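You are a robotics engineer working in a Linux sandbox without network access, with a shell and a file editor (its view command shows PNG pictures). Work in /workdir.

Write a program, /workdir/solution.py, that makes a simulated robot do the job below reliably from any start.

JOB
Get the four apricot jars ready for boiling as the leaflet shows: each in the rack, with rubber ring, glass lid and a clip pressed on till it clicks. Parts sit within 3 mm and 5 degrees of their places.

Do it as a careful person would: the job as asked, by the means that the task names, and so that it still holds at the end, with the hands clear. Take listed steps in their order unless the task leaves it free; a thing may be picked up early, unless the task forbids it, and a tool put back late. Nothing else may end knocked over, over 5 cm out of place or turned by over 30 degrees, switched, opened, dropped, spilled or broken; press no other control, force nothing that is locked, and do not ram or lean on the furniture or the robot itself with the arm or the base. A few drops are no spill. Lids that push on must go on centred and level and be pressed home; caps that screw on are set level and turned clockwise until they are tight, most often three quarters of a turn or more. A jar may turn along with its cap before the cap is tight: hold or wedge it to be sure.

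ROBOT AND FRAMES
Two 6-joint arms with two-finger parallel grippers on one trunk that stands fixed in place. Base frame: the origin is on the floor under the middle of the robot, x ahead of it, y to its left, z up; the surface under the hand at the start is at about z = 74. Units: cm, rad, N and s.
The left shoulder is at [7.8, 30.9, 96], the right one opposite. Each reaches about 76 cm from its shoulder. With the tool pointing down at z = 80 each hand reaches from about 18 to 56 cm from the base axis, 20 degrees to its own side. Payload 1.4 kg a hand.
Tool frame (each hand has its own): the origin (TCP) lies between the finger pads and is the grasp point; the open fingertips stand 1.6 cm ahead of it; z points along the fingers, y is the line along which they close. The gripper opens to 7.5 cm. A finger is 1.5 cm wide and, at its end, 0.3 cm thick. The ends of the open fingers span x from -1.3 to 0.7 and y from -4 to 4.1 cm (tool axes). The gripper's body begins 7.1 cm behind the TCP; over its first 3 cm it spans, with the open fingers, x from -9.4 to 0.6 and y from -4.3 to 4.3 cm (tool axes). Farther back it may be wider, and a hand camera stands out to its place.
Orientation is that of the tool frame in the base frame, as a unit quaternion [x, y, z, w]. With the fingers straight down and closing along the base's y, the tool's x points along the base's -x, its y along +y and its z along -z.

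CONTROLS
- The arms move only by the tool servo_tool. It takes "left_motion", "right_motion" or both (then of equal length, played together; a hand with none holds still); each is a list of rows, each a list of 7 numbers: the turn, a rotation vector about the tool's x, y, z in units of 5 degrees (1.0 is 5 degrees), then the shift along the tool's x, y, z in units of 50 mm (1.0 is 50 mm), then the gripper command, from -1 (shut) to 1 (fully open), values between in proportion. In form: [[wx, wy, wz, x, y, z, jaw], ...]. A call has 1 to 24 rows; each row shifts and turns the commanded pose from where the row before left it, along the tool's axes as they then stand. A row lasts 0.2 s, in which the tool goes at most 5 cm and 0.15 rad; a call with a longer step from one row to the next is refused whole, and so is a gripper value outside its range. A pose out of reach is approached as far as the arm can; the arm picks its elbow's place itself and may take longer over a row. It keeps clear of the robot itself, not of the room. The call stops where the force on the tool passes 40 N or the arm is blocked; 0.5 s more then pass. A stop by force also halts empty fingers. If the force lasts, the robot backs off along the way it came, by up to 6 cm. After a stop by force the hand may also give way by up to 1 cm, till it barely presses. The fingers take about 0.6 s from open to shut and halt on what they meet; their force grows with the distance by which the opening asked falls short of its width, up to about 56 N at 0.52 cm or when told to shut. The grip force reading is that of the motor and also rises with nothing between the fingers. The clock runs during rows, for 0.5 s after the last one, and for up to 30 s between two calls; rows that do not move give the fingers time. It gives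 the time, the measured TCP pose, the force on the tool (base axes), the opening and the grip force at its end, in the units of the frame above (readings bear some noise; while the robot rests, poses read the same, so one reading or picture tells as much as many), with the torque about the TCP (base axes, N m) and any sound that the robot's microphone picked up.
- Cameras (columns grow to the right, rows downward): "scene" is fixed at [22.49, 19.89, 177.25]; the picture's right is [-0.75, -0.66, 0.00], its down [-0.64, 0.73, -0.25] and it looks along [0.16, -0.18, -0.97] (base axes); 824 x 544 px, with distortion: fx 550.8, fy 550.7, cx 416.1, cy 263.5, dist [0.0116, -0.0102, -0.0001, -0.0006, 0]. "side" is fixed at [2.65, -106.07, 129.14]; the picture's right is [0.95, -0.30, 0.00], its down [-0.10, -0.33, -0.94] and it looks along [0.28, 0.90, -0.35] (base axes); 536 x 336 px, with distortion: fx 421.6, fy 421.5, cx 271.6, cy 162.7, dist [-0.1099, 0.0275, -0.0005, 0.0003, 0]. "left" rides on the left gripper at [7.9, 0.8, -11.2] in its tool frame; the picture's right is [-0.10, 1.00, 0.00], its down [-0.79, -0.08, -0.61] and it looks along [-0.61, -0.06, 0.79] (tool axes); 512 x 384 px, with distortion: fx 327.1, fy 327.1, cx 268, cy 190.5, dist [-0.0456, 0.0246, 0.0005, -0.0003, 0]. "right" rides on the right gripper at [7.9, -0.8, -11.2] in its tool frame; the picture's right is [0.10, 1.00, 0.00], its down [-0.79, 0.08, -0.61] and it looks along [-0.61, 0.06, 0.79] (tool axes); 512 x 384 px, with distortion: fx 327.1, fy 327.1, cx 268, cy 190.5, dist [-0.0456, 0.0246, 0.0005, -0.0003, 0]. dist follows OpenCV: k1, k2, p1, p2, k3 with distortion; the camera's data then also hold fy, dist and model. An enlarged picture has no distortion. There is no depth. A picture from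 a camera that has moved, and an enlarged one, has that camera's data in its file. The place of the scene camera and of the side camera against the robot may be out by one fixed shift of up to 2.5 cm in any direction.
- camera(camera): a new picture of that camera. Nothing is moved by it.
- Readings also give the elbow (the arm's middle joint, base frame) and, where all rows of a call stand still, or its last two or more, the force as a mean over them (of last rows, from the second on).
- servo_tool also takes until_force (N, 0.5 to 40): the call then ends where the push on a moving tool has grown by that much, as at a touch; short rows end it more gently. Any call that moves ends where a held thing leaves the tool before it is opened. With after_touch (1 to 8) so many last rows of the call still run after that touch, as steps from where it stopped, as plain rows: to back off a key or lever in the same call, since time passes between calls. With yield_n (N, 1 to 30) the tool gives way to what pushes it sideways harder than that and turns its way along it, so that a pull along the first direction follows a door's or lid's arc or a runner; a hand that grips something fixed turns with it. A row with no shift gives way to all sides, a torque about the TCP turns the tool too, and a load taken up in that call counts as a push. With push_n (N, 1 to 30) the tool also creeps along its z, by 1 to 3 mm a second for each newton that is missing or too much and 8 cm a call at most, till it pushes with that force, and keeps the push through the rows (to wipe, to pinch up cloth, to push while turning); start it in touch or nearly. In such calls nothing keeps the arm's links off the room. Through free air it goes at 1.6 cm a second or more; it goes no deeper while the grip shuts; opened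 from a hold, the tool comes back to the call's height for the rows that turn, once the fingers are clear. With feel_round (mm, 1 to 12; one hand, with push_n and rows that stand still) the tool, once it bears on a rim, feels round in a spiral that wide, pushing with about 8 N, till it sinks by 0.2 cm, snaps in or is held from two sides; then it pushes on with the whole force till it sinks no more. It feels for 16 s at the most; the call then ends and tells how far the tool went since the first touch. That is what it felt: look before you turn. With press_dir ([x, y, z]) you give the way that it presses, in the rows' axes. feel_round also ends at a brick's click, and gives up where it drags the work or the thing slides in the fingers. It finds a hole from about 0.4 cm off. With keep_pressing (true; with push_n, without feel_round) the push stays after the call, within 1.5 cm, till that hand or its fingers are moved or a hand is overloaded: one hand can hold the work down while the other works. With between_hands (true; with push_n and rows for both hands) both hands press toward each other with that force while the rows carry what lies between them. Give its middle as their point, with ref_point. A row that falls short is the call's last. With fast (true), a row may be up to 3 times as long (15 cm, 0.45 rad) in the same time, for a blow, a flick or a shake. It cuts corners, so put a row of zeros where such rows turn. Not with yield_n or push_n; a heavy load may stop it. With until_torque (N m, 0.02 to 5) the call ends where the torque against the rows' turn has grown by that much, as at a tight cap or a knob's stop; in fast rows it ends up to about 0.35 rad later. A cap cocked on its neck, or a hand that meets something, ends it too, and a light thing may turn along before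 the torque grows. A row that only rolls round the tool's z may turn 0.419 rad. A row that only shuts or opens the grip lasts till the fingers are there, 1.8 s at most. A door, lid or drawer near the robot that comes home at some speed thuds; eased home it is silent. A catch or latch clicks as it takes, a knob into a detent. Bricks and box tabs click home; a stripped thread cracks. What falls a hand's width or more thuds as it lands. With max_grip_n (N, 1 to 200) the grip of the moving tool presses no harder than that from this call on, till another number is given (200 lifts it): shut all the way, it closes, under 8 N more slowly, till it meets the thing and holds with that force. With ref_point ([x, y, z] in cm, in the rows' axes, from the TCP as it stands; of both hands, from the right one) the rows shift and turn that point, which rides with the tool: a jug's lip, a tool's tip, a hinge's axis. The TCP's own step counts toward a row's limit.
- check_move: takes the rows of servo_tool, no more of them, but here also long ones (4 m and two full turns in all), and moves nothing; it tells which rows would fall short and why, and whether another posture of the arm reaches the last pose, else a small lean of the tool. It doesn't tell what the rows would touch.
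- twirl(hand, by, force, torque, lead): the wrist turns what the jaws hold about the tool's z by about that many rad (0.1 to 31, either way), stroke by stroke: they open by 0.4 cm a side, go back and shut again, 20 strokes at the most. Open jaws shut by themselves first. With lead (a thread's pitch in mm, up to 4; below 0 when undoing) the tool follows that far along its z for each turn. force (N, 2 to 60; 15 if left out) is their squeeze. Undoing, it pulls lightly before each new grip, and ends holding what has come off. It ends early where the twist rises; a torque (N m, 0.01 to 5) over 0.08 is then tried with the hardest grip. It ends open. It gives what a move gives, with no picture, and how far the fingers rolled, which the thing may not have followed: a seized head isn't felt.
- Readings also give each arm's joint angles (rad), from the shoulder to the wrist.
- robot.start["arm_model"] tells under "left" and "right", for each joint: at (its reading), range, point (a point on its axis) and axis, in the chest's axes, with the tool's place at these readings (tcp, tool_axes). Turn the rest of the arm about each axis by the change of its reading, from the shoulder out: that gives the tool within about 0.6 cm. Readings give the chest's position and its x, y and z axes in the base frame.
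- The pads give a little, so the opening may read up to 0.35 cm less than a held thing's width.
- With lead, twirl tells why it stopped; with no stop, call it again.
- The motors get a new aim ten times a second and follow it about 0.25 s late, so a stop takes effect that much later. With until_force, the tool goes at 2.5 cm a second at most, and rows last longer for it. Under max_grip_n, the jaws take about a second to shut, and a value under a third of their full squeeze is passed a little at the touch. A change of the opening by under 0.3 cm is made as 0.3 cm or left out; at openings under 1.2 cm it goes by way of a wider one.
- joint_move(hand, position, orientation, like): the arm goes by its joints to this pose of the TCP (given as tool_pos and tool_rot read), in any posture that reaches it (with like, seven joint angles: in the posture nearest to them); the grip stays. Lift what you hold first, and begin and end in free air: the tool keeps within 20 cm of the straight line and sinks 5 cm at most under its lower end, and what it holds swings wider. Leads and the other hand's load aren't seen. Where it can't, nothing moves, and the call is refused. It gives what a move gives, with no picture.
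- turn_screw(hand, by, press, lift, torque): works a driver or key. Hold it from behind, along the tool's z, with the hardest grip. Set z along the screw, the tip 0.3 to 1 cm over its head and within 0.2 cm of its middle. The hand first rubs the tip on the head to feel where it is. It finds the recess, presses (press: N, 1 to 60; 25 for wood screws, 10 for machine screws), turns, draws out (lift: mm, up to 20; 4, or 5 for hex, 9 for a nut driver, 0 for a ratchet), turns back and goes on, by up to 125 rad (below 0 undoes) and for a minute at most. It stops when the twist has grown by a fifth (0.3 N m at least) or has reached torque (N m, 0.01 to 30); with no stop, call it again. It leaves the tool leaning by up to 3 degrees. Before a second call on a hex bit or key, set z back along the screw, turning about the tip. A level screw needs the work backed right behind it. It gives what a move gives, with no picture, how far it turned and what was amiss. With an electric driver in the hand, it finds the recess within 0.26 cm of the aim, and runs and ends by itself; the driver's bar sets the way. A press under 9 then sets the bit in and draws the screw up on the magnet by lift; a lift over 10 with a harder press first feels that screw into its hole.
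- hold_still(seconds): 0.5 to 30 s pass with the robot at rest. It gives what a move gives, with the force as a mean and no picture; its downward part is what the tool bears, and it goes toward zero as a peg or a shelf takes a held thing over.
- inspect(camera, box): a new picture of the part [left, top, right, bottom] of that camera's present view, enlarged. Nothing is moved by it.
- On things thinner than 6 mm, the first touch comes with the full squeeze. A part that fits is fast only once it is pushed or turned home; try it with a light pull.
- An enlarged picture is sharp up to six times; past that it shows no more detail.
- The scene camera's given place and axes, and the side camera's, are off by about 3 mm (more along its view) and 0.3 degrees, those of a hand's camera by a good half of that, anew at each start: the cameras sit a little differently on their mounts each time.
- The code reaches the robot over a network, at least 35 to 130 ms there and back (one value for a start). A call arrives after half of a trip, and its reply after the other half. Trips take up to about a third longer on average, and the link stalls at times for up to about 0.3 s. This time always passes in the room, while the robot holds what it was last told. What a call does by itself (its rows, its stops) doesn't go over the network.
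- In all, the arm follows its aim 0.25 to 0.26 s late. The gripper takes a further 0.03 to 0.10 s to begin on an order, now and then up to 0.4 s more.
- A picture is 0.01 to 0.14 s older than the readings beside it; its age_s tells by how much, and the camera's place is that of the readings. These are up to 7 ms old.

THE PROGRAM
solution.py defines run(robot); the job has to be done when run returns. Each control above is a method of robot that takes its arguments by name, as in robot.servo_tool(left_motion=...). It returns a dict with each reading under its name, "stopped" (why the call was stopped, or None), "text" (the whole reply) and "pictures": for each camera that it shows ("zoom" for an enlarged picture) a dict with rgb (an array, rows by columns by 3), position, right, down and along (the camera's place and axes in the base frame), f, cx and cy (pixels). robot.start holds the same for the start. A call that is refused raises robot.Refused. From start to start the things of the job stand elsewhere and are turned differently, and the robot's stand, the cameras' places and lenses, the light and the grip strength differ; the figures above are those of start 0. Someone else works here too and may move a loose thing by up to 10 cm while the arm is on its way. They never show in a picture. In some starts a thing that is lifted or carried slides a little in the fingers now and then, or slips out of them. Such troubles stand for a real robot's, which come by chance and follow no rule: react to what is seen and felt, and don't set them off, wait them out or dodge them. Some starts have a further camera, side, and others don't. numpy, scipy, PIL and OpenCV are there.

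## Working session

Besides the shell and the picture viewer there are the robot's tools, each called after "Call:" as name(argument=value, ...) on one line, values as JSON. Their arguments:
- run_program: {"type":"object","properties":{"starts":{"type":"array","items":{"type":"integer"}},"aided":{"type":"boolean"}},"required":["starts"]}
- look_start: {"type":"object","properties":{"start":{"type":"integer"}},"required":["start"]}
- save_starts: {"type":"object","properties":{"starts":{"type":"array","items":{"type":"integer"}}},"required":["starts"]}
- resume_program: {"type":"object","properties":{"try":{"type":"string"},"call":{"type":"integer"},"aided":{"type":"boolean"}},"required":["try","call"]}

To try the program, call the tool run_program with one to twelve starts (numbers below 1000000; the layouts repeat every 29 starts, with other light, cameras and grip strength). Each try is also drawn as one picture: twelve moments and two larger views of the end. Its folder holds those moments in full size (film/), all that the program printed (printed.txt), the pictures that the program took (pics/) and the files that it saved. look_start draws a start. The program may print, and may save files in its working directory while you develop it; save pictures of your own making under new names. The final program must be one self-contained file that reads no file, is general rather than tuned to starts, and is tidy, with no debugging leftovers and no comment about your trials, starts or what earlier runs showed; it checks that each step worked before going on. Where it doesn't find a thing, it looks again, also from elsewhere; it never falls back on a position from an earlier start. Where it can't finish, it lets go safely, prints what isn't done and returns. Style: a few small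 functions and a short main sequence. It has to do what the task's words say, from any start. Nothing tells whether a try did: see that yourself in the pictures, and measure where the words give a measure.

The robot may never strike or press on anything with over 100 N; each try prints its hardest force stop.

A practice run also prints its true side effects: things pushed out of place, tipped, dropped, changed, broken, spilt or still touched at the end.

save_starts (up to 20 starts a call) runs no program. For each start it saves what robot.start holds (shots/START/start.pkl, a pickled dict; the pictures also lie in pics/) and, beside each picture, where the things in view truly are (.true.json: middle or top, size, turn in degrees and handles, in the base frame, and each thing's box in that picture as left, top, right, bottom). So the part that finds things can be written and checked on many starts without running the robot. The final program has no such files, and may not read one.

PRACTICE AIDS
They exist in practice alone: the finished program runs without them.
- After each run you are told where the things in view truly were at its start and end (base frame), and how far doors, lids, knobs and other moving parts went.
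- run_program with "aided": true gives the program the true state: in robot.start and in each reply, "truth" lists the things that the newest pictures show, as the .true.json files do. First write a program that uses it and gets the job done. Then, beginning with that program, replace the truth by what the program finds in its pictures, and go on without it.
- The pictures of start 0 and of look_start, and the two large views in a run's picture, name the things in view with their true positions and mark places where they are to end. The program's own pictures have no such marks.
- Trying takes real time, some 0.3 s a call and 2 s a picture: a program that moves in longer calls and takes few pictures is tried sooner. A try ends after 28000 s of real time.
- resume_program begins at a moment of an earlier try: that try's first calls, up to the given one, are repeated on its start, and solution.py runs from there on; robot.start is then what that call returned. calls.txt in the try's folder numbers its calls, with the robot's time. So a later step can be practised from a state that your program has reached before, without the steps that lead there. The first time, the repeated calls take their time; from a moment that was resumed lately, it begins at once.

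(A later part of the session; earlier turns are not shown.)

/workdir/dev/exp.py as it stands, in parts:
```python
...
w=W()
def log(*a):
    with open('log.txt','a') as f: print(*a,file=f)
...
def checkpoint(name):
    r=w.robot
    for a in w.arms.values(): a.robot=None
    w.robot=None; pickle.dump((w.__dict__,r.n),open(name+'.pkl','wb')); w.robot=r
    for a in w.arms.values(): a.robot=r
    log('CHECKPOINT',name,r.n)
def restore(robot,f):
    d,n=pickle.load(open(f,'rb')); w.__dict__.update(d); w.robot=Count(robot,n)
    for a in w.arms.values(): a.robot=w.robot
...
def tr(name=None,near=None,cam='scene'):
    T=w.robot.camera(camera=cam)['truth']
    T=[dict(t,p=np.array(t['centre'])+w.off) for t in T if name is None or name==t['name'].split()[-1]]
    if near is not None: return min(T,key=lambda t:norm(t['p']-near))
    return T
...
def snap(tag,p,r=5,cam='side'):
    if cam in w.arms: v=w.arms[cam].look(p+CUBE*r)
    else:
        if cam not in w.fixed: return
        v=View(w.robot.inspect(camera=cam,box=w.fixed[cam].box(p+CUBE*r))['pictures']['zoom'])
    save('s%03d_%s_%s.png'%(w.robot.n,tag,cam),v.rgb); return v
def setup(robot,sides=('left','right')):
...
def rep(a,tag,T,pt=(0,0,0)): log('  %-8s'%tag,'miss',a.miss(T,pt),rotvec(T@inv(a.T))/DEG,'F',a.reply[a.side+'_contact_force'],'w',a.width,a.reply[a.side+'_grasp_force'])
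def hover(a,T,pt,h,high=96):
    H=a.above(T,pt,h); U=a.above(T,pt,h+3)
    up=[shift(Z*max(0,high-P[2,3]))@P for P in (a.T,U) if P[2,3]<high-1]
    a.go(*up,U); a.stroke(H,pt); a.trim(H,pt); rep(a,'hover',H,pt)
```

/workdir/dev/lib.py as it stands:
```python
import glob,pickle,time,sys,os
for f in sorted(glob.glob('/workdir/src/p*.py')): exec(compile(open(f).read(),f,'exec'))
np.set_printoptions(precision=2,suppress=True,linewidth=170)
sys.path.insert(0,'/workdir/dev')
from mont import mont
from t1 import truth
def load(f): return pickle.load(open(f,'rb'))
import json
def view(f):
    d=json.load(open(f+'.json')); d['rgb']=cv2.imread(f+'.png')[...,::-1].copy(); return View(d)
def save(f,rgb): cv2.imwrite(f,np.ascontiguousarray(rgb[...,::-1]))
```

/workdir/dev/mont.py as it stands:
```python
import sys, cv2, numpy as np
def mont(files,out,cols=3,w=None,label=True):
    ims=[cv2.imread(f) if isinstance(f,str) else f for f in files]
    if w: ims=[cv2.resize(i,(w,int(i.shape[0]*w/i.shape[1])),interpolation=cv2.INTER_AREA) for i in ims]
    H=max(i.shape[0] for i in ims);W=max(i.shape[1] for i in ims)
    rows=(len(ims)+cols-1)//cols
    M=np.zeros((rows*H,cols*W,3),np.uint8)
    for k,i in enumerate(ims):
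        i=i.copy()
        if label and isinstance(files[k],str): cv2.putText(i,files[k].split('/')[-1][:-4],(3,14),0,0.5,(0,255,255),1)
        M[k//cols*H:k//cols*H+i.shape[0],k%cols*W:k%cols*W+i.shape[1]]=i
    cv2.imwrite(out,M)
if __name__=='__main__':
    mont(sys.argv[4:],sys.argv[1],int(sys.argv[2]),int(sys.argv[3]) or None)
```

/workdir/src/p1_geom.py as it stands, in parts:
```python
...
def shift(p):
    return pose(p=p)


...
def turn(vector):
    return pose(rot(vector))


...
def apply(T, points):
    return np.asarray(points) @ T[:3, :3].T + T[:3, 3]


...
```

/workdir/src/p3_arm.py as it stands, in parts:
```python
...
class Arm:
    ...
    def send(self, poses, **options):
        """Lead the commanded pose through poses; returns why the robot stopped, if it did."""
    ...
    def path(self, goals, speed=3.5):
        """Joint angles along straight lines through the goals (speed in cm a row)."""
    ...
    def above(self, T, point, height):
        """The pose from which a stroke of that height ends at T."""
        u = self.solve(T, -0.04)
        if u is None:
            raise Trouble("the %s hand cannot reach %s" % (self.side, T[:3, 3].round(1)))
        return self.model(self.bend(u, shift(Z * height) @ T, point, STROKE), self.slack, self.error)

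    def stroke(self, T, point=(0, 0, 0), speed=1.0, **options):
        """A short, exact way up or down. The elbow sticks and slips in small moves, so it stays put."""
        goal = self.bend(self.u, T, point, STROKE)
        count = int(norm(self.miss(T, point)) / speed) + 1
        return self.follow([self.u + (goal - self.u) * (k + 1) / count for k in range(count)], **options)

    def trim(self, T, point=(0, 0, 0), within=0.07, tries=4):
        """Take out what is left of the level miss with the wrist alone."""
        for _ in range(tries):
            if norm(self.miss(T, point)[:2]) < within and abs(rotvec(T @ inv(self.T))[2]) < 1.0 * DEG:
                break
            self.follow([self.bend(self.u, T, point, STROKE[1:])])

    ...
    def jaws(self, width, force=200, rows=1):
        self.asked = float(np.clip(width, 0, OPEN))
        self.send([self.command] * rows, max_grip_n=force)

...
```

Call:
resume_program(try="009_start6", call=29, aided=true)

```text
start 6: the program ran to its end; ended at 104 s after 40 calls; force stops 0; side effects: none; picture: runs/014_start6/film.png
truly, at the start (base frame, cm): boiling rack middle [45.5, 13.8, 76.4], turned -84.0 degrees; apricot jar middle [27.4, 35.7, 79.0], turned -94.0 degrees; rubber ring middle [28.1, 45.5, 75.9], turned -94.0 degrees; glass lid middle [26.9, -3.3, 75.4], turned 149.0 degrees; apricot jar middle [35.2, 35.2, 79.0], turned -94.0 degrees; rubber ring middle [35.9, 45.0, 75.9], turned -94.0 degrees; glass lid middle [36.6, -5.5, 75.4], turned -90.0 degrees; apricot jar middle [43.0, 34.6, 79.0], turned -94.0 degrees; rubber ring middle [43.6, 44.4, 75.9], turned -94.0 degrees; glass lid middle [46.1, -5.8, 75.4], turned 164.0 degrees; apricot jar middle [60.6, 45.5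, 78.2], turned 91.0 degrees; rubber ring middle [51.4, 43.9, 75.9], turned -94.0 degrees; glass lid middle [61.2, -11.4, 74.6], turned -12.0 degrees; spring clip middle [26.3, -15.3, 75.6], turned 44.0 degrees; spring clip middle [37.2, -21.8, 75.5], turned -16.0 degrees; spring clip middle [36.3, -13.7, 75.6], turned -142.0 degrees
truly, at the end (base frame, cm): boiling rack middle [45.5, 13.8, 76.4], turned -84.0 degrees; apricot jar middle [27.4, 35.7, 79.0], turned -94.0 degrees; rubber ring middle [27.9, 45.5, 75.9], turned -94.0 degrees; glass lid middle [26.9, -3.3, 75.4], turned 149.0 degrees; apricot jar middle [35.2, 35.2, 79.0], turned -94.0 degrees; rubber ring middle [35.7, 45.0, 75.9], turned -94.0 degrees; glass lid middle [36.6, -5.5, 75.4], turned -90.0 degrees; apricot jar middle [43.0, 34.6, 79.0], turned -94.0 degrees; rubber ring middle [43.6, 44.3, 75.9], turned -93.0 degrees; glass lid middle [46.1, -5.8, 75.4], turned 164.0 degrees; apricot jar middle [60.6, 45.5, 78.2], turned 91.0 degrees; rubber ring middle [51.4, 43.9, 75.9], turned -94.0 degrees; glass lid middle [61.2, -11.4, 74.6], turned -12.0 degrees; spring clip middle [26.3, -15.3, 75.6], turned 44.0 degrees; spring clip middle [37.2, -21.8, 75.5], turned -16.0 degrees; spring clip middle [36.3, -13.7, 75.6], turned -142.0 degrees
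```

```bash
cd /workdir; d=$(ls -dt runs/* | head -1); echo $d; cat $d/log.txt; python dev/mont.py tmp/m.png 4 400 $d/s*.png; tail -1 $d/calls.txt
```

```text
runs/014_start6
  hover    miss [ 0.04  0.03 -0.  ] [ 0.06 -0.18 -0.24] F [-1.0, -0.2, -0.9] w 7.5 0.0
  grip     miss [ 0.08  0.04 -0.06] [ 0.14 -0.57 -0.27] F [-0.6, -0.4, 0.6] w 5.7 53.0
   STOP 40 stopped in row 4 (left hand): the held thing left the tool; the commanded pose is now the measured one
  in hand [ 0.27 -0.06  3.02] 0 5.7 0.0
  hover    miss [ 0.    0.07 -0.1 ] [ 0.05  0.3  -0.25] F [-1.9, -0.4, -0.3] w 7.5 0.0
  grip     miss [ 0.17  0.05 -0.09] [ 0.   -0.19  0.16] F [-0.3, -1.0, 0.1] w 5.72 14.6
   STOP 52 stopped in row 4 (left hand): the held thing left the tool; the commanded pose is now the measured one
  in hand [ 0.4  -0.27  3.42] 0 5.45 0.1
  hover    miss [ 0.01  0.03 -0.29] [ 0.28 -0.35 -0.11] F [-0.8, 0.4, -0.2] w 7.5 0.1
  grip     miss [ 0.01  0.01 -0.06] [ 0.17 -0.65  0.01] F [-1.1, 0.6, -0.2] w 5.7 32.5
   STOP 65 stopped in row 5 (left hand): the held thing left the tool; the commanded pose is now the measured one
  in hand [ 0.1  -0.2   3.14] 0 5.4 0.4
69 103.9 s servo_tool
```

View /workdir/tmp/m.png

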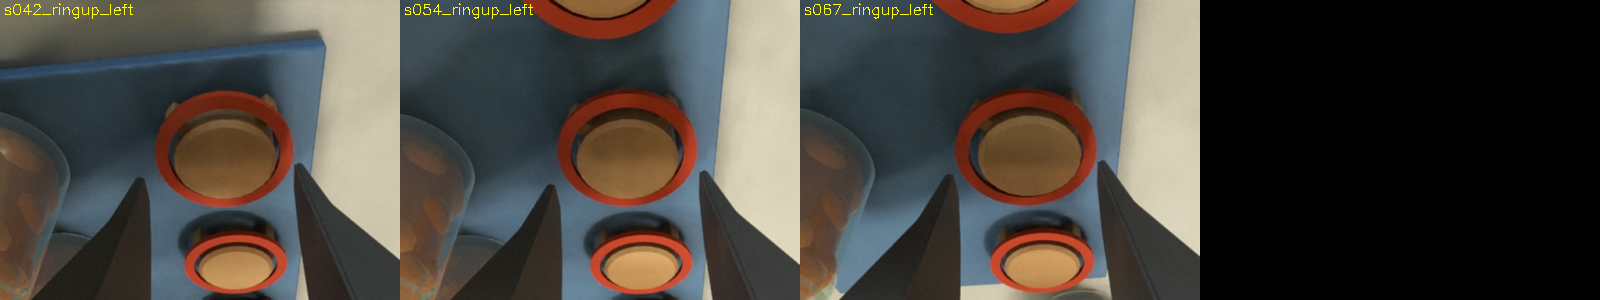

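```bash
cd /workdir; cat > solution.py <<'E'
import sys; sys.path.insert(0,'/workdir/dev')
from exp import *
def run(robot):
    restore(robot,'/workdir/runs/009_start6/cal.pkl'); a=w.arms['left']
    S=lambda k: sorted(tr(k),key=lambda t:t['p'][0])
    jars,rings,lids=S('jar'),S('ring'),S('lid')
    for k,(width,force,speed) in enumerate([(0,1,1.0),(0,2.5,1.0),(5.3,2,1.0),(0,8,0.1)]):
        p=rings[k%3]['p']+[0,0.33,0]; pt=np.array([0.0,0,0.6]); T=aim(-0.07,0.2,p)@shift(-pt)
        hover(a,T,pt,3,88); a.stroke(T,pt); a.trim(T,pt); a.jaws(6.1); a.jaws(width,force,rows=3); rep(a,'grip',T,pt)
        if k==0: log(a.reply['text'])
        for j in range(5):
            if j<3: a.stroke(shift(Z*(0.7+0.7*j))@T,pt,speed)
            else: a.go(shift(Z*(2*j))@T)
            t=tr('ring',p,'left'); log(k,j,t['p']-rings[k%3]['p'],t['tilt'],t['size'],'in hand',apply(inv(a.T),t['p']),a.width,a.reply['left_grasp_force'],a.reply['left_contact_force'])
            if apply(inv(a.T),t['p'])[2]>1.8: break
        snap('r',apply(a.T,pt),4,'left')
        if j==4: a.go(shift(Z*1)@T)
        a.jaws(7.5); a.go(shift(Z*8)@T)
E
```

```text
(no output)
```

Call:
resume_program(try="009_start6", call=29, aided=true)

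```text
start 6: the program ran to its end; ended at 134 s after 70 calls; force stops 0; side effects: none; picture: runs/015_start6/film.png
truly, at the start (base frame, cm): boiling rack middle [45.5, 13.8, 76.4], turned -84.0 degrees; apricot jar middle [27.4, 35.7, 79.0], turned -94.0 degrees; rubber ring middle [28.1, 45.5, 75.9], turned -94.0 degrees; glass lid middle [26.9, -3.3, 75.4], turned 149.0 degrees; apricot jar middle [35.2, 35.2, 79.0], turned -94.0 degrees; rubber ring middle [35.9, 45.0, 75.9], turned -94.0 degrees; glass lid middle [36.6, -5.5, 75.4], turned -90.0 degrees; apricot jar middle [43.0, 34.6, 79.0], turned -94.0 degrees; rubber ring middle [43.6, 44.4, 75.9], turned -94.0 degrees; glass lid middle [46.1, -5.8, 75.4], turned 164.0 degrees; apricot jar middle [60.6, 45.5, 78.2], turned 91.0 degrees; rubber ring middle [51.4, 43.9, 75.9], turned -94.0 degrees; glass lid middle [61.2, -11.4, 74.6], turned -12.0 degrees; spring clip middle [26.3, -15.3, 75.6], turned 44.0 degrees; spring clip middle [37.2, -21.8, 75.5], turned -16.0 degrees; spring clip middle [36.3, -13.7, 75.6], turned -142.0 degrees
truly, at the end (base frame, cm): boiling rack middle [45.5, 13.8, 76.4], turned -84.0 degrees; apricot jar middle [27.4, 35.7, 79.0], turned -94.0 degrees; rubber ring middle [27.9, 45.6, 75.9], turned -102.0 degrees; glass lid middle [26.9, -3.3, 75.4], turned 149.0 degrees; apricot jar middle [35.2, 35.2, 79.0], turned -94.0 degrees; rubber ring middle [35.8, 45.0, 75.9], turned -94.0 degrees; glass lid middle [36.6, -5.5, 75.4], turned -90.0 degrees; apricot jar middle [43.0, 34.6, 79.0], turned -94.0 degrees; rubber ring middle [43.5, 44.2, 75.9], turned -95.0 degrees; glass lid middle [46.1, -5.8, 75.4], turned 164.0 degrees; apricot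 jar middle [60.6, 45.5, 78.2], turned 91.0 degrees; rubber ring middle [51.4, 43.9, 75.9], turned -94.0 degrees; glass lid middle [61.2, -11.4, 74.6], turned -12.0 degrees; spring clip middle [26.3, -15.3, 75.6], turned 44.0 degrees; spring clip middle [37.2, -21.8, 75.5], turned -16.0 degrees; spring clip middle [36.3, -13.7, 75.6], turned -142.0 degrees
```

```bash
cd /workdir; d=$(ls -dt runs/* | head -1); echo $d; cut -c1-260 $d/log.txt; python dev/mont.py tmp/m.png 4 400 $d/s*.png; tail -1 $d/calls.txt
```

```text
runs/015_start6
  hover    miss [ 0.03 -0.04 -0.02] [-0.17 -0.13  0.18] F [0.4, 0.2, 0.2] w 7.5 0.0
  grip     miss [ 0.13  0.08 -0.13] [ 0.28 -0.35  0.32] F [0.5, 0.4, -0.5] w 5.78 3.7
t: 70.4
left_tool_pos: [28.2, 44.74, 76.53]
left_tool_rot: [0.081, 0.995, -0.02, 0.06]
left_contact_force: [0.5, 0.4, -0.5]
left_mean force: [-0.39, 0.05, -0.12]
left_ft_torque: [0.01, 0.05, 0.01]
left_width: 5.78
left_grasp_force: 3.7
left_joint angles: [-0.543, 0.394, 0.0, 2.299, 0.377, 1.47, -0.7]
left_elbow: [16.4, 36.3, 120.41]
right_tool_pos: [26.21, -57.18, 97.93]
right_tool_rot: [0.435, 0.881, -0.087, 0.165]
right_contact_force: [-0.9, 2.0, -1.5]
right_mean force: [-1.23, 1.97, -1.23]
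right_ft_torque: [-0.03, 0.0, 0.01]
right_width: 7.5
right_grasp_force: 0.1
right_joint angles: [-0.927, 0.073, 0.0, 1.756, 0.937, 1.578, -0.01]
right_elbow: [8.42, -33.1, 122.3]
left joints allow a turn about the tool's z of: [1.396, -2.967]
chest position: [-0.01, 0.01, 96.0]
chest axes: [[1.0, 0.0, 0.0], [0.0, 1.0, 0.0], [0.0, 0.0, 1.0]]
0 0 [ 0.  -0.1  0.4] 0 [5.8, 5.8, 0.3] in hand [-0.13 -0.27  0.88] 5.75 6.3 [0.9, -0.1, -1.3]
   STOP 44 stopped in row 2 (left hand): the held thing left the tool; the commanded pose is now the measured one
0 1 [-0.1  0.   0. ] 0 [5.8, 5.8, 0.3] in hand [ 0.37 -0.23  1.89] 4.91 0.1 [-0.1, 0.4, -0.7]
  hover    miss [-0.05 -0.02 -0.12] [ 0.47  0.4  -0.05] F [-0.6, 0.7, -0.4] w 7.5 0.1
  grip     miss [-0.02 -0.02 -0.17] [0.74 0.27 0.12] F [0.0, -0.3, -0.2] w 5.78 3.9
1 0 [-0.1  0.   0.5] 0 [5.8, 5.8, 0.3] in hand [ 0.07 -0.3   0.65] 5.78 3.7 [0.4, 0.3, -0.7]
   STOP 60 stopped in row 2 (left hand): the held thing left the tool; the commanded pose is now the measured one
1 1 [-0.1  0.   0. ] 0 [5.8, 5.8, 0.3] in hand [ 0.36 -0.34  1.92] 4.88 0.0 [0.0, 0.9, -1.2]
  hover    miss [ 0.    0.05 -0.12] [ 0.59 -0.23  0.02] F [-0.7, 0.3, -0.6] w 7.48 0.1
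  grip     miss [-0.09 -0.02 -0.08] [ 0.46 -0.12  0.07] F [0.8, 0.0, 0.5] w 5.78 5.0
2 0 [0.  0.1 0.4] 0 [5.8, 5.8, 0.3] in hand [ 0.08 -0.24  0.61] 5.78 4.6 [1.7, 1.0, -1.7]
   STOP 75 stopped in row 2 (left hand): the held thing left the tool; the commanded pose is now the measured one
2 1 [-0.2 -0.1  0. ] 0 [5.8, 5.8, 0.3] in hand [ 0.29 -0.42  1.73] 5.29 0.1 [1.1, 0.9, -1.3]
2 2 [-0.1 -0.2  0. ] 0 [5.8, 5.8, 0.3] in hand [ 0.38 -0.45  2.67] 5.29 0.1 [2.1, 0.5, -0.9]
  hover    miss [-0.05 -0.03 -0.03] [-0.8  -0.37 -0.12] F [-0.5, -1.4, 0.3] w 7.49 0.0
  grip     miss [-0.07 -0.08 -0.14] [-0.43 -0.24  0.26] F [-0.7, -0.4, -0.4] w 5.71 11.1
3 0 [-0.3  0.   0.4] 0 [5.8, 5.8, 0.3] in hand [ 0.2  -0.25  0.83] 5.69 12.2 [-0.5, -0.1, -1.2]
3 1 [-0.1  0.1  0.5] 2 [5.8, 5.8, 0.3] in hand [ 0.31 -0.18  1.5 ] 5.6 13.3 [0.5, -0.2, -1.9]
   STOP 95 stopped in row 5 (left hand): the held thing left the tool; the commanded pose is now the measured one
3 2 [-0.2  0.1  0. ] 0 [5.8, 5.8, 0.3] in hand [ 0.54 -0.3   2.34] 4.56 0.1 [1.1, 0.4, -1.4]
99 134.4 s servo_tool
```

```bash
cd /workdir; cat > solution.py <<'E'
import sys; sys.path.insert(0,'/workdir/dev')
from exp import *
def run(robot):
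    setup(robot,('left',)); checkpoint('cal'); a=w.arms['left']
    S=lambda k: sorted(tr(k),key=lambda t:t['p'][0])
    jars,rings,lids=S('jar'),S('ring'),S('lid')
    for k,(width,force,speed) in enumerate([(0,8,1.0),(0,2,4.0),(0,200,4.0)]):
        p=rings[k%3]['p']; pt=np.array([0.0,0,0.6]); T=aim(0,0.2,p)@shift(-pt)
        hover(a,T,pt,3,88); a.stroke(T,pt); a.trim(T,pt); a.jaws(6.1); a.jaws(width,force,rows=3); rep(a,'grip',T,pt)
        for j in range(3):
            if j<1: a.stroke(shift(Z*3)@T,pt,speed)
            else: a.go(shift(Z*(3+3*j))@T)
            t=tr('ring',apply(a.T,pt),'left'); log(k,j,t['p']-rings[k%3]['p'],t['tilt'],t['size'],'in hand',apply(inv(a.T),t['p']),a.width,a.reply['left_grasp_force'],a.reply['left_contact_force'])
            if apply(inv(a.T),t['p'])[2]>1.8: break
        snap('r',apply(a.T,pt),4,'left')
        if j==2: a.go(shift(Z*1)@T)
        a.jaws(7.5); a.go(shift(Z*8)@T)
E
```

```text
(no output)
```

Call:
run_program(starts=[5,4], aided=true)

```text
start 5: the program ran to its end; ended at 86 s after 62 calls; force stops 0; side effects: none; picture: runs/016_start5/film.png
truly, at the start (base frame, cm): boiling rack middle [45.6, 9.0, 76.4], turned -14.0 degrees; apricot jar middle [33.8, 28.7, 79.0], turned -90.0 degrees; rubber ring middle [33.8, 38.5, 75.9], turned -90.0 degrees; glass lid middle [30.2, -12.9, 75.4], turned -131.0 degrees; apricot jar middle [41.6, 28.7, 79.0], turned -90.0 degrees; rubber ring middle [41.6, 38.5, 75.9], turned -90.0 degrees; glass lid middle [41.6, -10.5, 75.4], turned -90.0 degrees; apricot jar middle [49.4, 28.7, 79.0], turned -90.0 degrees; rubber ring middle [49.4, 38.5, 75.9], turned -90.0 degrees; glass lid middle [49.4, -10.5, 75.4], turned -90.0 degrees; apricot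 jar middle [58.3, 30.9, 79.0], turned 99.0 degrees; rubber ring middle [57.2, 38.5, 75.9], turned -90.0 degrees; glass lid middle [68.3, -18.2, 74.6], turned -49.0 degrees; spring clip middle [32.1, -22.8, 75.6], turned 1.0 degrees; spring clip middle [40.0, -23.8, 75.6], turned -173.0 degrees; spring clip middle [35.8, -31.2, 74.8], turned 88.0 degrees
truly, at the end (base frame, cm): boiling rack middle [45.6, 9.0, 76.4], turned -14.0 degrees; apricot jar middle [33.8, 28.7, 79.0], turned -90.0 degrees; rubber ring middle [33.8, 38.3, 75.9], turned -90.0 degrees; glass lid middle [30.2, -12.9, 75.4], turned -131.0 degrees; apricot jar middle [41.6, 28.7, 79.0], turned -90.0 degrees; rubber ring middle [41.9, 38.5, 75.9], turned -90.0 degrees; glass lid middle [41.6, -10.5, 75.4], turned -90.0 degrees; apricot jar middle [49.4, 28.7, 79.0], turned -90.0 degrees; rubber ring middle [49.3, 38.3, 75.9], turned -89.0 degrees; glass lid middle [49.4, -10.5, 75.4], turned -90.0 degrees; apricot jar middle [58.3, 30.9, 79.0], turned 99.0 degrees; rubber ring middle [57.2, 38.5, 75.9], turned -90.0 degrees; glass lid middle [68.3, -18.2, 74.6], turned -49.0 degrees; spring clip middle [32.1, -22.8, 75.6], turned 1.0 degrees; spring clip middle [40.0, -23.8, 75.6], turned -173.0 degrees; spring clip middle [35.8, -31.2, 74.8], turned 88.0 degrees

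start 4: the program ran to its end; ended at 95 s after 72 calls; force stops 0; side effects: none; picture: runs/016_start4/film.png
truly, at the start (base frame, cm): boiling rack middle [45.3, 19.2, 76.4], turned -10.0 degrees; apricot jar middle [28.8, 38.7, 79.0], turned -90.0 degrees; rubber ring middle [28.8, 48.5, 75.9], turned -90.0 degrees; glass lid middle [28.8, -0.5, 75.4], turned -90.0 degrees; apricot jar middle [36.6, 38.7, 79.0], turned -90.0 degrees; rubber ring middle [36.6, 48.5, 75.9], turned -90.0 degrees; glass lid middle [36.6, -0.5, 75.4], turned -90.0 degrees; apricot jar middle [44.4, 38.7, 79.0], turned -90.0 degrees; rubber ring middle [44.4, 48.5, 75.9], turned -90.0 degrees; glass lid middle [44.4, -0.5, 75.4], turned -90.0 degrees; apricot jar middle [60.7, 51.0, 78.2], turned 177.0 degrees; rubber ring middle [52.2, 48.5, 75.9], turned -90.0 degrees; glass lid middle [59.4, -0.7, 74.6], turned -19.0 degrees; spring clip middle [25.6, -9.6, 75.6], turned 52.0 degrees; spring clip middle [48.5, -10.8, 75.6], turned -58.0 degrees; spring clip middle [49.1, -18.4, 75.3], turned 35.0 degrees
truly, at the end (base frame, cm): boiling rack middle [45.3, 19.2, 76.4], turned -10.0 degrees; apricot jar middle [28.8, 38.7, 79.0], turned -90.0 degrees; rubber ring middle [29.0, 48.5, 75.9], turned -90.0 degrees; glass lid middle [28.8, -0.5, 75.4], turned -90.0 degrees; apricot jar middle [36.6, 38.7, 79.0], turned -90.0 degrees; rubber ring middle [36.5, 48.3, 75.9], turned -89.0 degrees; glass lid middle [36.6, -0.5, 75.4], turned -90.0 degrees; apricot jar middle [44.4, 38.7, 79.0], turned -90.0 degrees; rubber ring middle [44.4, 48.7, 75.9], turned -85.0 degrees; glass lid middle [44.4, -0.5, 75.4], turned -90.0 degrees; apricot jar middle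 [60.7, 51.0, 78.2], turned 177.0 degrees; rubber ring middle [52.2, 48.5, 75.9], turned -90.0 degrees; glass lid middle [59.4, -0.7, 74.6], turned -19.0 degrees; spring clip middle [25.6, -9.6, 75.6], turned 52.0 degrees; spring clip middle [48.5, -10.8, 75.6], turned -58.0 degrees; spring clip middle [49.1, -18.4, 75.3], turned 35.0 degrees
```

```bash
cd /workdir; for d in $(ls -dt runs/* | head -2); do echo $d; cut -c1-260 $d/log.txt | tail -n +8; done; python dev/mont.py tmp/m.png 3 400 $(ls -dt runs/* | head -2 | sed 's/$/\/s0*.png/')
```

```text
runs/016_start4
CHECKPOINT cal 20
  hover    miss [-0.08 -0.03 -0.13] [-0.28  0.29  0.09] F [0.2, -0.3, -0.8] w 7.5 0.0
  grip     miss [ 0.11 -0.09 -0.32] [-1.28 -0.63  0.02] F [0.3, -0.3, 1.0] w 5.74 7.0
   STOP 37 stopped in row 4 (left hand): the held thing left the tool; the commanded pose is now the measured one
0 0 [0.3 0.  0. ] 0 [5.8, 5.8, 0.3] in hand [ 0.61 -0.18  3.56] 4.42 0.0 [0.7, 0.0, -1.1]
  hover    miss [-0.11 -0.07 -0.02] [0.06 0.7  0.04] F [-0.5, 0.8, 0.0] w 7.5 0.1
  grip     miss [-0.29 -0.07 -0.42] [-0.98  0.51  0.28] F [-1.7, -0.5, 0.7] w 5.78 4.1
   STOP 55 stopped in row 2 (left hand): the held thing left the tool; the commanded pose is now the measured one
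1 0 [-0.1 -0.2  0. ] 0 [5.8, 5.8, 0.3] in hand [ 0.72 -0.22  3.52] 4.82 0.0 [-0.2, 0.5, -0.7]
  hover    miss [-0.02  0.03 -0.06] [0.22 0.41 0.  ] F [-1.1, -0.2, 1.0] w 7.5 0.1
  grip     miss [-0.    0.01 -0.31] [-0.87  0.07 -0.13] F [-0.6, 1.0, 1.0] w 5.7 60.1
   STOP 68 stopped in row 2 (left hand): the held thing left the tool; the commanded pose is now the measured one
2 0 [0.1 0.3 0.3] 9 [5.8, 5.8, 0.3] in hand [0.83 0.08 3.14] 0.22 0.1 [2.0, 0.8, -0.6]
runs/016_start5
CHECKPOINT cal 20
  hover    miss [-0.03 -0.02  0.02] [0.28 0.74 0.19] F [-1.5, -0.3, 0.8] w 7.5 0.0
  grip     miss [ 0.14  0.07 -0.09] [0.28 0.38 0.12] F [0.7, 0.1, -0.2] w 5.74 10.5
   STOP 31 stopped in row 4 (left hand): the held thing left the tool; the commanded pose is now the measured one
0 0 [ 0.  -0.2  0. ] 0 [5.8, 5.8, 0.3] in hand [ 0.79 -0.2   3.73] 4.34 0.0 [0.8, 1.1, -0.9]
  hover    miss [ 0.05  0.02 -0.12] [-0.19  0.15  0.09] F [0.1, 0.3, 0.5] w 7.44 0.1
  grip     miss [0.01 0.01 0.08] [-0.29  0.09 -0.1 ] F [-0.1, 1.1, 2.5] w 5.77 5.1
   STOP 45 stopped in row 2 (left hand): the held thing left the tool; the commanded pose is now the measured one
1 0 [0.3 0.  0.2] 3 [5.8, 5.8, 0.3] in hand [ 0.6  -0.12  3.53] 4.77 0.0 [0.8, 0.4, -0.8]
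  hover    miss [-0.03 -0.03  0.06] [0.63 0.5  0.19] F [-1.7, 0.2, 1.2] w 7.47 0.1
  grip     miss [0.16 0.08 0.05] [ 0.68  0.14 -0.02] F [1.0, 1.3, 0.3] w 5.7 50.4
   STOP 58 stopped in row 2 (left hand): the held thing left the tool; the commanded pose is now the measured one
2 0 [-0.1 -0.2  0. ] 0 [5.8, 5.8, 0.3] in hand [ 0.89 -0.17  3.68] 0.0 11.9 [1.2, 0.9, -0.7]
```

```bash
cd /workdir; cat > solution.py <<'E'
import sys; sys.path.insert(0,'/workdir/dev')
from exp import *
def run(robot):
    restore(robot,'/workdir/runs/016_start5/cal.pkl'); a=w.arms['left']
    S=lambda k: sorted(tr(k),key=lambda t:t['p'][0])
    jars,rings,lids=S('jar'),S('ring'),S('lid')
    for k,(width,force) in enumerate([(5.72,200),(5.6,200),(5.3,200),(4.6,200)]):
        p=rings[k]['p']+[0,0.15,0]; pt=np.array([0.0,0,0.4]); T=aim(0,0.2+0.07*k,p)@shift(-pt)
        hover(a,T,pt,3,86); a.stroke(T,pt); a.trim(T,pt); a.jaws(6.2); a.jaws(width,force,rows=3); rep(a,'grip',T,pt); z0=a.T[2,3]
        for j,h in enumerate([0.5,0.8,0.9,1.0,1.2,1.5,2,3,5]):
            a.stroke(shift(Z*h)@T,pt,0.3); w0=(a.width,a.reply['left_grasp_force']); a.send([a.command]*3)
            t=tr('ring',apply(a.T,pt),'left'); log(k,j,'hand %.2f'%(a.T[2,3]-z0),t['p']-rings[k]['p'],t['tilt'],'in hand',apply(inv(a.T),t['p']),w0,a.width,a.reply['left_grasp_force'])
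            if apply(inv(a.T),t['p'])[2]>1.8: break
        snap('r',apply(a.T,pt),4,'left')
        if j==8: a.go(shift(Z*1)@T)
        a.jaws(7.5); a.go(shift(Z*8)@T)
E
```

```text
(no output)
```

Call:
resume_program(try="016_start5", call=20, aided=true)

```text
start 5: the program ran to its end; ended at 172 s after 138 calls; force stops 0; side effects: none; picture: runs/017_start5/film.png
truly, at the start (base frame, cm): boiling rack middle [45.6, 9.0, 76.4], turned -14.0 degrees; apricot jar middle [33.8, 28.7, 79.0], turned -90.0 degrees; rubber ring middle [33.8, 38.5, 75.9], turned -90.0 degrees; glass lid middle [30.2, -12.9, 75.4], turned -131.0 degrees; apricot jar middle [41.6, 28.7, 79.0], turned -90.0 degrees; rubber ring middle [41.6, 38.5, 75.9], turned -90.0 degrees; glass lid middle [41.6, -10.5, 75.4], turned -90.0 degrees; apricot jar middle [49.4, 28.7, 79.0], turned -90.0 degrees; rubber ring middle [49.4, 38.5, 75.9], turned -90.0 degrees; glass lid middle [49.4, -10.5, 75.4], turned -90.0 degrees; apricot jar middle [58.3, 30.9, 79.0], turned 99.0 degrees; rubber ring middle [57.2, 38.5, 75.9], turned -90.0 degrees; glass lid middle [68.3, -18.2, 74.6], turned -49.0 degrees; spring clip middle [32.1, -22.8, 75.6], turned 1.0 degrees; spring clip middle [40.0, -23.8, 75.6], turned -173.0 degrees; spring clip middle [35.8, -31.2, 74.8], turned 88.0 degrees
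truly, at the end (base frame, cm): boiling rack middle [45.6, 9.0, 76.4], turned -14.0 degrees; apricot jar middle [33.7, 28.6, 79.0], turned -90.0 degrees; rubber ring middle [33.9, 38.4, 75.9], turned -89.0 degrees; glass lid middle [30.2, -12.9, 75.4], turned -131.0 degrees; apricot jar middle [41.5, 28.6, 79.0], turned -90.0 degrees; rubber ring middle [41.4, 38.4, 75.9], turned -90.0 degrees; glass lid middle [41.6, -10.5, 75.4], turned -90.0 degrees; apricot jar middle [49.3, 28.7, 79.0], turned -90.0 degrees; rubber ring middle [48.2, 38.0, 76.0], turned -83.0 degrees; glass lid middle [49.4, -10.5, 75.4], turned -90.0 degrees; apricot jar middle [58.4, 30.2, 79.0], turned 99.0 degrees; rubber ring middle [56.3, 37.7, 76.0], turned -82.0 degrees; glass lid middle [68.3, -18.2, 74.6], turned -49.0 degrees; spring clip middle [32.1, -22.8, 75.6], turned 1.0 degrees; spring clip middle [40.0, -23.8, 75.6], turned -173.0 degrees; spring clip middle [35.8, -31.2, 74.8], turned 88.0 degrees
```

```bash
cd /workdir; d=$(ls -dt runs/* | head -1); echo $d; cut -c1-200 $d/log.txt; python dev/mont.py tmp/m.png 4 400 $d/s*.png; tail -1 $d/calls.txt
```

```text
runs/017_start5
  hover    miss [ 0.02  0.02 -0.01] [-0.16  0.59  0.04] F [-0.6, 0.1, -0.9] w 7.5 0.0
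  grip     miss [ 0.06  0.03 -0.03] [-0.24  0.36 -0.09] F [0.4, 0.3, -0.1] w 5.77 3.6
0 0 hand 0.45 [-0.2 -0.1  0.4] 0 in hand [ 0.02 -0.16  0.48] (5.77, 2.9) 5.77 2.9
   STOP 38 stopped in row 3 (left hand): the held thing left the tool; the commanded pose is now the measured one
0 1 hand 0.86 [0.1 0.  0.5] 1 in hand [ 0.03 -0.17  0.79] (5.7, 0.8) 5.77 4.4
0 2 hand 0.86 [0.1 0.  0.5] 1 in hand [ 0.03 -0.15  0.79] (5.77, 4.0) 5.77 3.8
   STOP 44 stopped in row 2 (left hand): the held thing left the tool; the commanded pose is now the measured one
0 3 hand 0.98 [0.2 0.  0.5] 1 in hand [ 0.03 -0.16  0.92] (5.74, 2.5) 5.77 3.5
   STOP 47 stopped in row 2 (left hand): the held thing left the tool; the commanded pose is now the measured one
0 4 hand 1.18 [0.2 0.  0.5] 1 in hand [ 0.12 -0.19  1.1 ] (5.74, 0.0) 5.77 3.9
   STOP 50 stopped in row 3 (left hand): the held thing left the tool; the commanded pose is now the measured one
0 5 hand 1.41 [0.2 0.  0.5] 1 in hand [ 0.19 -0.19  1.32] (5.74, 2.0) 5.77 3.7
   STOP 53 stopped in row 3 (left hand): the held thing left the tool; the commanded pose is now the measured one
0 6 hand 2.06 [0.2 0.  0. ] 0 in hand [ 0.3  -0.18  2.47] (5.7, 0.1) 5.7 0.0
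  hover    miss [ 0.05  0.04 -0.19] [0.65 0.38 0.11] F [-2.2, -0.6, 0.2] w 7.5 0.0
  grip     miss [ 0.03 -0.03  0.05] [ 0.43  0.39 -0.23] F [-2.1, 0.3, 2.1] w 5.74 7.2
1 0 hand 0.15 [-0.3  0.   0.1] 0 in hand [ 0.12 -0.14  0.37] (5.74, 7.4) 5.74 7.7
1 1 hand 0.54 [-0.3  0.   0.5] 1 in hand [ 0.13 -0.11  0.36] (5.74, 7.7) 5.74 7.5
1 2 hand 0.57 [-0.3 -0.1  0.5] 1 in hand [ 0.11 -0.2   0.39] (5.74, 7.5) 5.74 7.3
1 3 hand 0.66 [-0.2 -0.1  0.5] 0 in hand [ 0.07 -0.16  0.5 ] (5.67, 3.9) 5.74 7.8
1 4 hand 0.88 [-0.4 -0.2  0.5] 2 in hand [ 0.13 -0.21  0.71] (5.67, 3.1) 5.74 7.7
   STOP 81 stopped in row 4 (left hand): the held thing left the tool; the commanded pose is now the measured one
1 5 hand 1.07 [-0.3 -0.1  0.5] 4 in hand [ 0.15 -0.17  0.9 ] (5.64, 2.1) 5.74 7.2
   STOP 84 stopped in row 5 (left hand): the held thing left the tool; the commanded pose is now the measured one
1 6 hand 1.72 [-0.1 -0.1  0. ] 0 in hand [ 0.48 -0.22  2.  ] (5.61, 0.1) 5.61 0.1
  hover    miss [-0.01  0.06 -0.19] [0.32 0.32 0.23] F [-0.7, 0.1, 0.4] w 7.5 0.1
  grip     miss [-0.16 -0.07 -0.09] [-0.05  0.53  0.05] F [-0.7, 0.3, 1.4] w 5.7 25.5
2 0 hand 0.19 [-0.1  0.   0.1] 1 in hand [ 0.29 -0.18  0.49] (5.7, 25.9) 5.7 25.4
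2 1 hand 0.24 [-0.3 -0.1  0.1] 1 in hand [ 0.35 -0.19  0.52] (5.7, 26.1) 5.7 26.0
2 2 hand 0.25 [-0.3 -0.1  0.1] 1 in hand [ 0.35 -0.22  0.53] (5.7, 25.9) 5.7 25.8
2 3 hand 0.29 [-0.3 -0.1  0.2] 1 in hand [ 0.33 -0.21  0.47] (5.7, 25.2) 5.7 25.5
2 4 hand 0.46 [-0.3 -0.1  0.4] 1 in hand [ 0.28 -0.19  0.45] (5.7, 25.2) 5.7 24.9
   STOP 112 stopped in row 5 (left hand): the held thing left the tool; the commanded pose is now the measured one
2 5 hand 0.81 [-0.7 -0.2  0.6] 5 in hand [ 0.07 -0.2   0.68] (5.52, 16.5) 5.7 25.8
   STOP 115 stopped in row 6 (left hand): the held thing left the tool; the commanded pose is now the measured one
2 6 hand 1.19 [-0.2  0.   0.7] 7 in hand [ 0.1  -0.16  0.97] (5.42, 12.4) 5.7 24.9
   STOP 118 stopped in row 6 (left hand): the held thing left the tool; the commanded pose is now the measured one
2 7 hand 1.81 [-1.1 -0.5  0.1] 22 in hand [ 0.4  -0.42  2.15] (5.21, 0.1) 5.21 0.0
  hover    miss [ 0.06 -0.02 -0.35] [ 0.57 -0.06  0.18] F [-1.6, -0.8, 0.3] w 7.5 0.1
  grip     miss [-0.23  0.01 -0.14] [ 0.78  0.59 -0.04] F [-1.5, 1.3, 3.4] w 5.7 51.0
3 0 hand 0.25 [-0.3 -0.1  0.1] 1 in hand [ 0.49 -0.29  0.5 ] (5.7, 50.6) 5.7 50.8
3 1 hand 0.30 [-0.3 -0.1  0.1] 1 in hand [ 0.45 -0.22  0.57] (5.7, 50.7) 5.7 50.6
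3 2 hand 0.33 [-0.3 -0.1  0.1] 1 in hand [ 0.44 -0.24  0.61] (5.7, 50.9) 5.7 51.3
3 3 hand 0.36 [-0.3 -0.1  0.2] 1 in hand [ 0.42 -0.25  0.54] (5.7, 50.8) 5.7 51.2
3 4 hand 0.41 [-0.3  0.   0.2] 1 in hand [ 0.42 -0.14  0.59] (5.7, 51.0) 5.7 50.9
3 5 hand 0.89 [-0.9 -0.1  0.6] 1 in hand [ 0.41 -0.19  0.69] (5.7, 50.9) 4.62 1.0
   STOP 150 stopped in row 2 (left hand): the held thing left the tool; the commanded pose is now the measured one
3 6 hand 0.85 [-0.8 -0.1  0.6] 7 in hand [ 0.33 -0.27  0.68] (4.96, 20.2) 5.7 51.4
   STOP 153 stopped in row 8 (left hand): the held thing left the tool; the commanded pose is now the measured one
3 7 hand 1.71 [-0.9 -0.8  0.1] 22 in hand [ 0.37 -0.82  2.13] (4.59, 0.1) 4.59 0.1
158 172.4 s servo_tool
```

```bash
cd /workdir; cat > solution.py <<'E'
import sys; sys.path.insert(0,'/workdir/dev')
from exp import *
def run(robot):
    restore(robot,'/workdir/runs/016_start5/cal.pkl'); a=w.arms['left']
    S=lambda k: sorted(tr(k),key=lambda t:t['p'][0])
    jars,rings,lids=S('jar'),S('ring'),S('lid')
    def state(tag,ref):
        t=tr('ring',apply(a.T,pt),'left'); h=apply(inv(a.T),t['p']); log(k,tag,t['p']-ref,t['tilt'],t['size'],'in hand',h,a.width,a.reply['left_grasp_force']); return h
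    for k,width in enumerate([5.0,4.6,4.2,3.6]):
        p=rings[k]['p']+[0,0.15,0]; pt=np.array([0.0,0,0.5]); lean=0.2+0.07*k; T=aim(0,lean,p)@shift(-pt)
        hover(a,T,pt,3,86); a.stroke(T,pt); a.trim(T,pt); a.jaws(6.2); a.jaws(width,rows=3); rep(a,'grip',T,pt)
        a.stroke(shift(Z*3.5)@T,pt,4); h=state('up',p); snap('r',apply(a.T,pt),4,'left')
        if h[2]>1.8: a.jaws(7.5); a.go(shift(Z*8)@T); continue
        a.send([a.command]*8); state('wait',p)
        top=jars[k]['p']+Z*4.2; pt=h; T=aim(0,lean,top+Z*0.15)@shift(-pt); hover(a,T,pt,2,88); h=state('over',top); snap('over',top,4,'left'); snap('over',top,4)
        if h[2]>1.8: a.jaws(7.5); continue
        pt=h; T=aim(0,lean,top+Z*0.15)@shift(-pt); a.stroke(T,pt); a.trim(T,pt); state('on',top)
        for wd in (5.0,5.4,5.7,6.2):
            if wd>width: a.jaws(wd,rows=2); state('open',top)
        snap('free',top,4,'left'); a.jaws(7.5); a.go(shift(Z*4)@T)
E
```

```text
(no output)
```

Call:
resume_program(try="016_start5", call=20, aided=true)

```text
start 5: the program ran to its end; ended at 108 s after 65 calls; force stops 0; side effects: none; picture: runs/018_start5/film.png
truly, at the start (base frame, cm): boiling rack middle [45.6, 9.0, 76.4], turned -14.0 degrees; apricot jar middle [33.8, 28.7, 79.0], turned -90.0 degrees; rubber ring middle [33.8, 38.5, 75.9], turned -90.0 degrees; glass lid middle [30.2, -12.9, 75.4], turned -131.0 degrees; apricot jar middle [41.6, 28.7, 79.0], turned -90.0 degrees; rubber ring middle [41.6, 38.5, 75.9], turned -90.0 degrees; glass lid middle [41.6, -10.5, 75.4], turned -90.0 degrees; apricot jar middle [49.4, 28.7, 79.0], turned -90.0 degrees; rubber ring middle [49.4, 38.5, 75.9], turned -90.0 degrees; glass lid middle [49.4, -10.5, 75.4], turned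 -90.0 degrees; apricot jar middle [58.3, 30.9, 79.0], turned 99.0 degrees; rubber ring middle [57.2, 38.5, 75.9], turned -90.0 degrees; glass lid middle [68.3, -18.2, 74.6], turned -49.0 degrees; spring clip middle [32.1, -22.8, 75.6], turned 1.0 degrees; spring clip middle [40.0, -23.8, 75.6], turned -173.0 degrees; spring clip middle [35.8, -31.2, 74.8], turned 88.0 degrees
truly, at the end (base frame, cm): boiling rack middle [45.6, 9.0, 76.4], turned -14.0 degrees; apricot jar middle [33.8, 28.6, 79.0], turned -90.0 degrees; rubber ring middle [33.7, 38.3, 75.9], turned -90.0 degrees; glass lid middle [30.2, -12.9, 75.4], turned -131.0 degrees; apricot jar middle [41.6, 28.6, 79.0], turned -90.0 degrees; rubber ring middle [41.6, 38.3, 75.9], turned -87.0 degrees; glass lid middle [41.6, -10.5, 75.4], turned -90.0 degrees; apricot jar middle [49.4, 28.6, 79.0], turned -90.0 degrees; rubber ring middle [49.5, 38.4, 75.9], turned -81.0 degrees; glass lid middle [49.4, -10.5, 75.4], turned -90.0 degrees; apricot jar middle [58.4, 30.3, 79.0], turned 99.0 degrees; rubber ring middle [57.0, 38.3, 75.9], turned -90.0 degrees; glass lid middle [68.3, -18.2, 74.6], turned -49.0 degrees; spring clip middle [32.1, -22.8, 75.6], turned 1.0 degrees; spring clip middle [40.0, -23.8, 75.6], turned -173.0 degrees; spring clip middle [35.8, -31.2, 74.8], turned 88.0 degrees
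```

```bash
cd /workdir; d=$(ls -dt runs/* | head -1); echo $d; cut -c1-200 $d/log.txt; python dev/mont.py tmp/m.png 4 400 $d/s*.png; tail -1 $d/calls.txt
```

```text
runs/018_start5
  hover    miss [-0.06 -0.01 -0.02] [ 0.1   0.87 -0.04] F [-0.5, 0.5, 0.2] w 7.5 0.1
  grip     miss [ 0.03  0.01 -0.05] [ 0.1   0.55 -0.42] F [0.4, 0.0, -0.9] w 5.7 51.0
   STOP 34 stopped in row 2 (left hand): the held thing left the tool; the commanded pose is now the measured one
0 up [-0.1  -0.25  0.  ] 0 [5.8, 5.8, 0.3] in hand [ 1.58 -0.36  4.27] 4.99 0.1
  hover    miss [ 0.1   0.03 -0.08] [-0.54 -0.02 -0.02] F [-1.5, 0.2, -0.3] w 7.5 0.0
  grip     miss [ 0.06  0.01 -0.06] [-0.56  0.1  -0.16] F [0.9, 0.6, 0.1] w 5.7 51.0
   STOP 52 stopped in row 2 (left hand): the held thing left the tool; the commanded pose is now the measured one
1 up [ 0.   -0.25  0.  ] 0 [5.8, 5.8, 0.3] in hand [ 1.15 -0.32  3.9 ] 4.59 0.0
  hover    miss [-0.01  0.01 -0.03] [ 0.98 -0.06  0.08] F [-1.0, -0.7, 0.6] w 7.5 0.0
  grip     miss [ 0.02  0.04 -0.22] [ 1.01 -0.05  0.01] F [-0.7, -0.5, -0.2] w 5.7 50.9
2 up [ 0.1  -0.15  1.2 ] 7 [5.8, 5.8, 0.3] in hand [ 0.42 -0.15  2.42] 4.22 1.5
  hover    miss [ 0.04  0.   -0.29] [-0.08  0.03 -0.2 ] F [0.1, 1.2, -0.5] w 7.5 0.0
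  grip     miss [ 0.34  0.22 -0.1 ] [ 0.74 -0.77  0.19] F [-1.7, -0.4, 0.6] w 5.7 51.1
   STOP 81 stopped in row 2 (left hand): the held thing left the tool; the commanded pose is now the measured one
3 up [-0.2  -0.35  0.  ] 0 [5.8, 5.8, 0.3] in hand [ 1.54 -0.34  3.92] 3.56 0.1
85 108.2 s servo_tool
```

View /workdir/tmp/m.png

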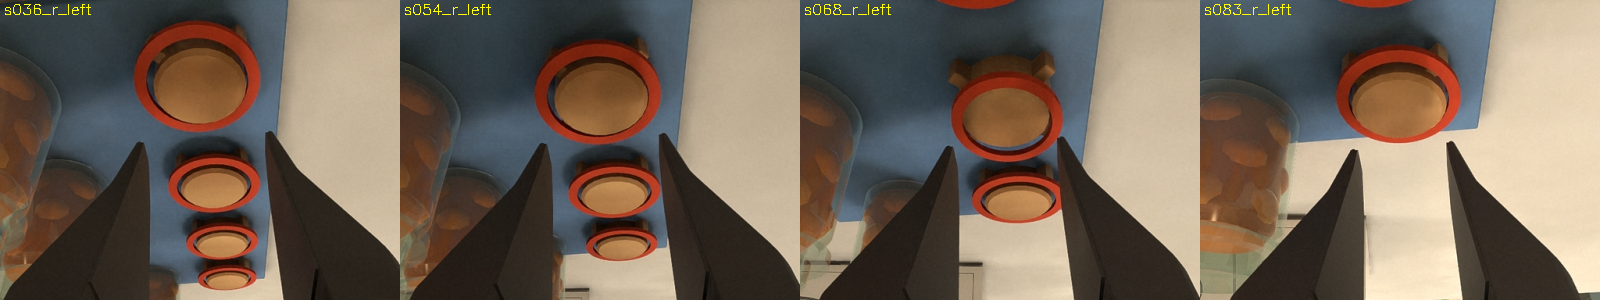

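```bash
cd /workdir; cat > solution.py <<'E'
import sys; sys.path.insert(0,'/workdir/dev')
from exp import *
def run(robot):
    restore(robot,'/workdir/runs/016_start5/cal.pkl'); a=w.arms['left']
    S=lambda k: sorted(tr(k),key=lambda t:t['p'][0])
    jars,rings,lids=S('jar'),S('ring'),S('lid')
    def state(tag,ref):
        t=tr('ring',apply(a.T,pt),'left'); h=apply(inv(a.T),t['p']); log(k,tag,t['p']-ref,t['tilt'],'in hand',h,a.width,a.reply['left_grasp_force'],a.reply['left_contact_force']); return h
    for k,(depth,hook,off) in enumerate([(1.2,0,0),(1.1,0.15,0),(1.2,0.0,0.15),(1.2,0.15,0.15)]):
        lean=0.2+0.07*k; p=rings[k]['p']; pt=np.array([0.1,0,0.9]); T=aim(0,lean,p+Y*0.17)@shift(-pt)
        hover(a,T,pt,3,86); a.stroke(T,pt); a.trim(T,pt); a.jaws(5.5,rows=2); h=state('across',p); err=-h[1]
        T=aim(0,lean,p+Y*(err+0.4))@shift(-pt); a.trim(T,pt); h=state('shifted',p); a.jaws(6.3)
        c=tr('ring',p,'left')['p']+Y*err
        pt=np.array([0.1,0,depth]); T=aim(0,lean,c+Y*(2.22+0.55))@shift(-pt)
        a.stroke(shift(Z*2)@a.T,pt); a.jaws(1.1); H=a.above(T,pt,1.8); a.trim(H,pt); a.stroke(H,pt); a.trim(H,pt); snap('gap',c,3,'left')
        a.stroke(T,pt,0.6); rep(a,'in gap',T,pt); a.jaws(0,15); rep(a,'wall',T,pt); snap('wall',c,3,'left')
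        a.stroke(shift(Z*3.5)@T,pt); h=state('up',p)
        if h[2]>2: a.jaws(7.5); a.go(shift(Z*8)@T); continue
        top=jars[k]['p']+Z*4.2; pt=h; R=turn(X*hook)@aim(0,lean); T=shift(top+Z*(0.35-hook*2.3))@R@shift(-pt); hover(a,T,pt,2,88); h=state('over',top); snap('over',top,4,'left')
        pt=h; T=shift(top+Z*(0.35-hook*2.3)+X*off)@R@shift(-pt)
        if hook: a.stroke(shift(-Y*0.3)@T,pt); a.trim(shift(Y*0.1)@T,pt,tries=2)
        else: a.stroke(T,pt); a.trim(T,pt)
        state('on',top); snap('on',top,4)
        a.jaws(1.6,rows=2); state('open',top); a.stroke(shift(Z*3)@a.T); snap('free',top,4,'left'); a.jaws(7.5); state('free',top)
E
```

```text
(no output)
```

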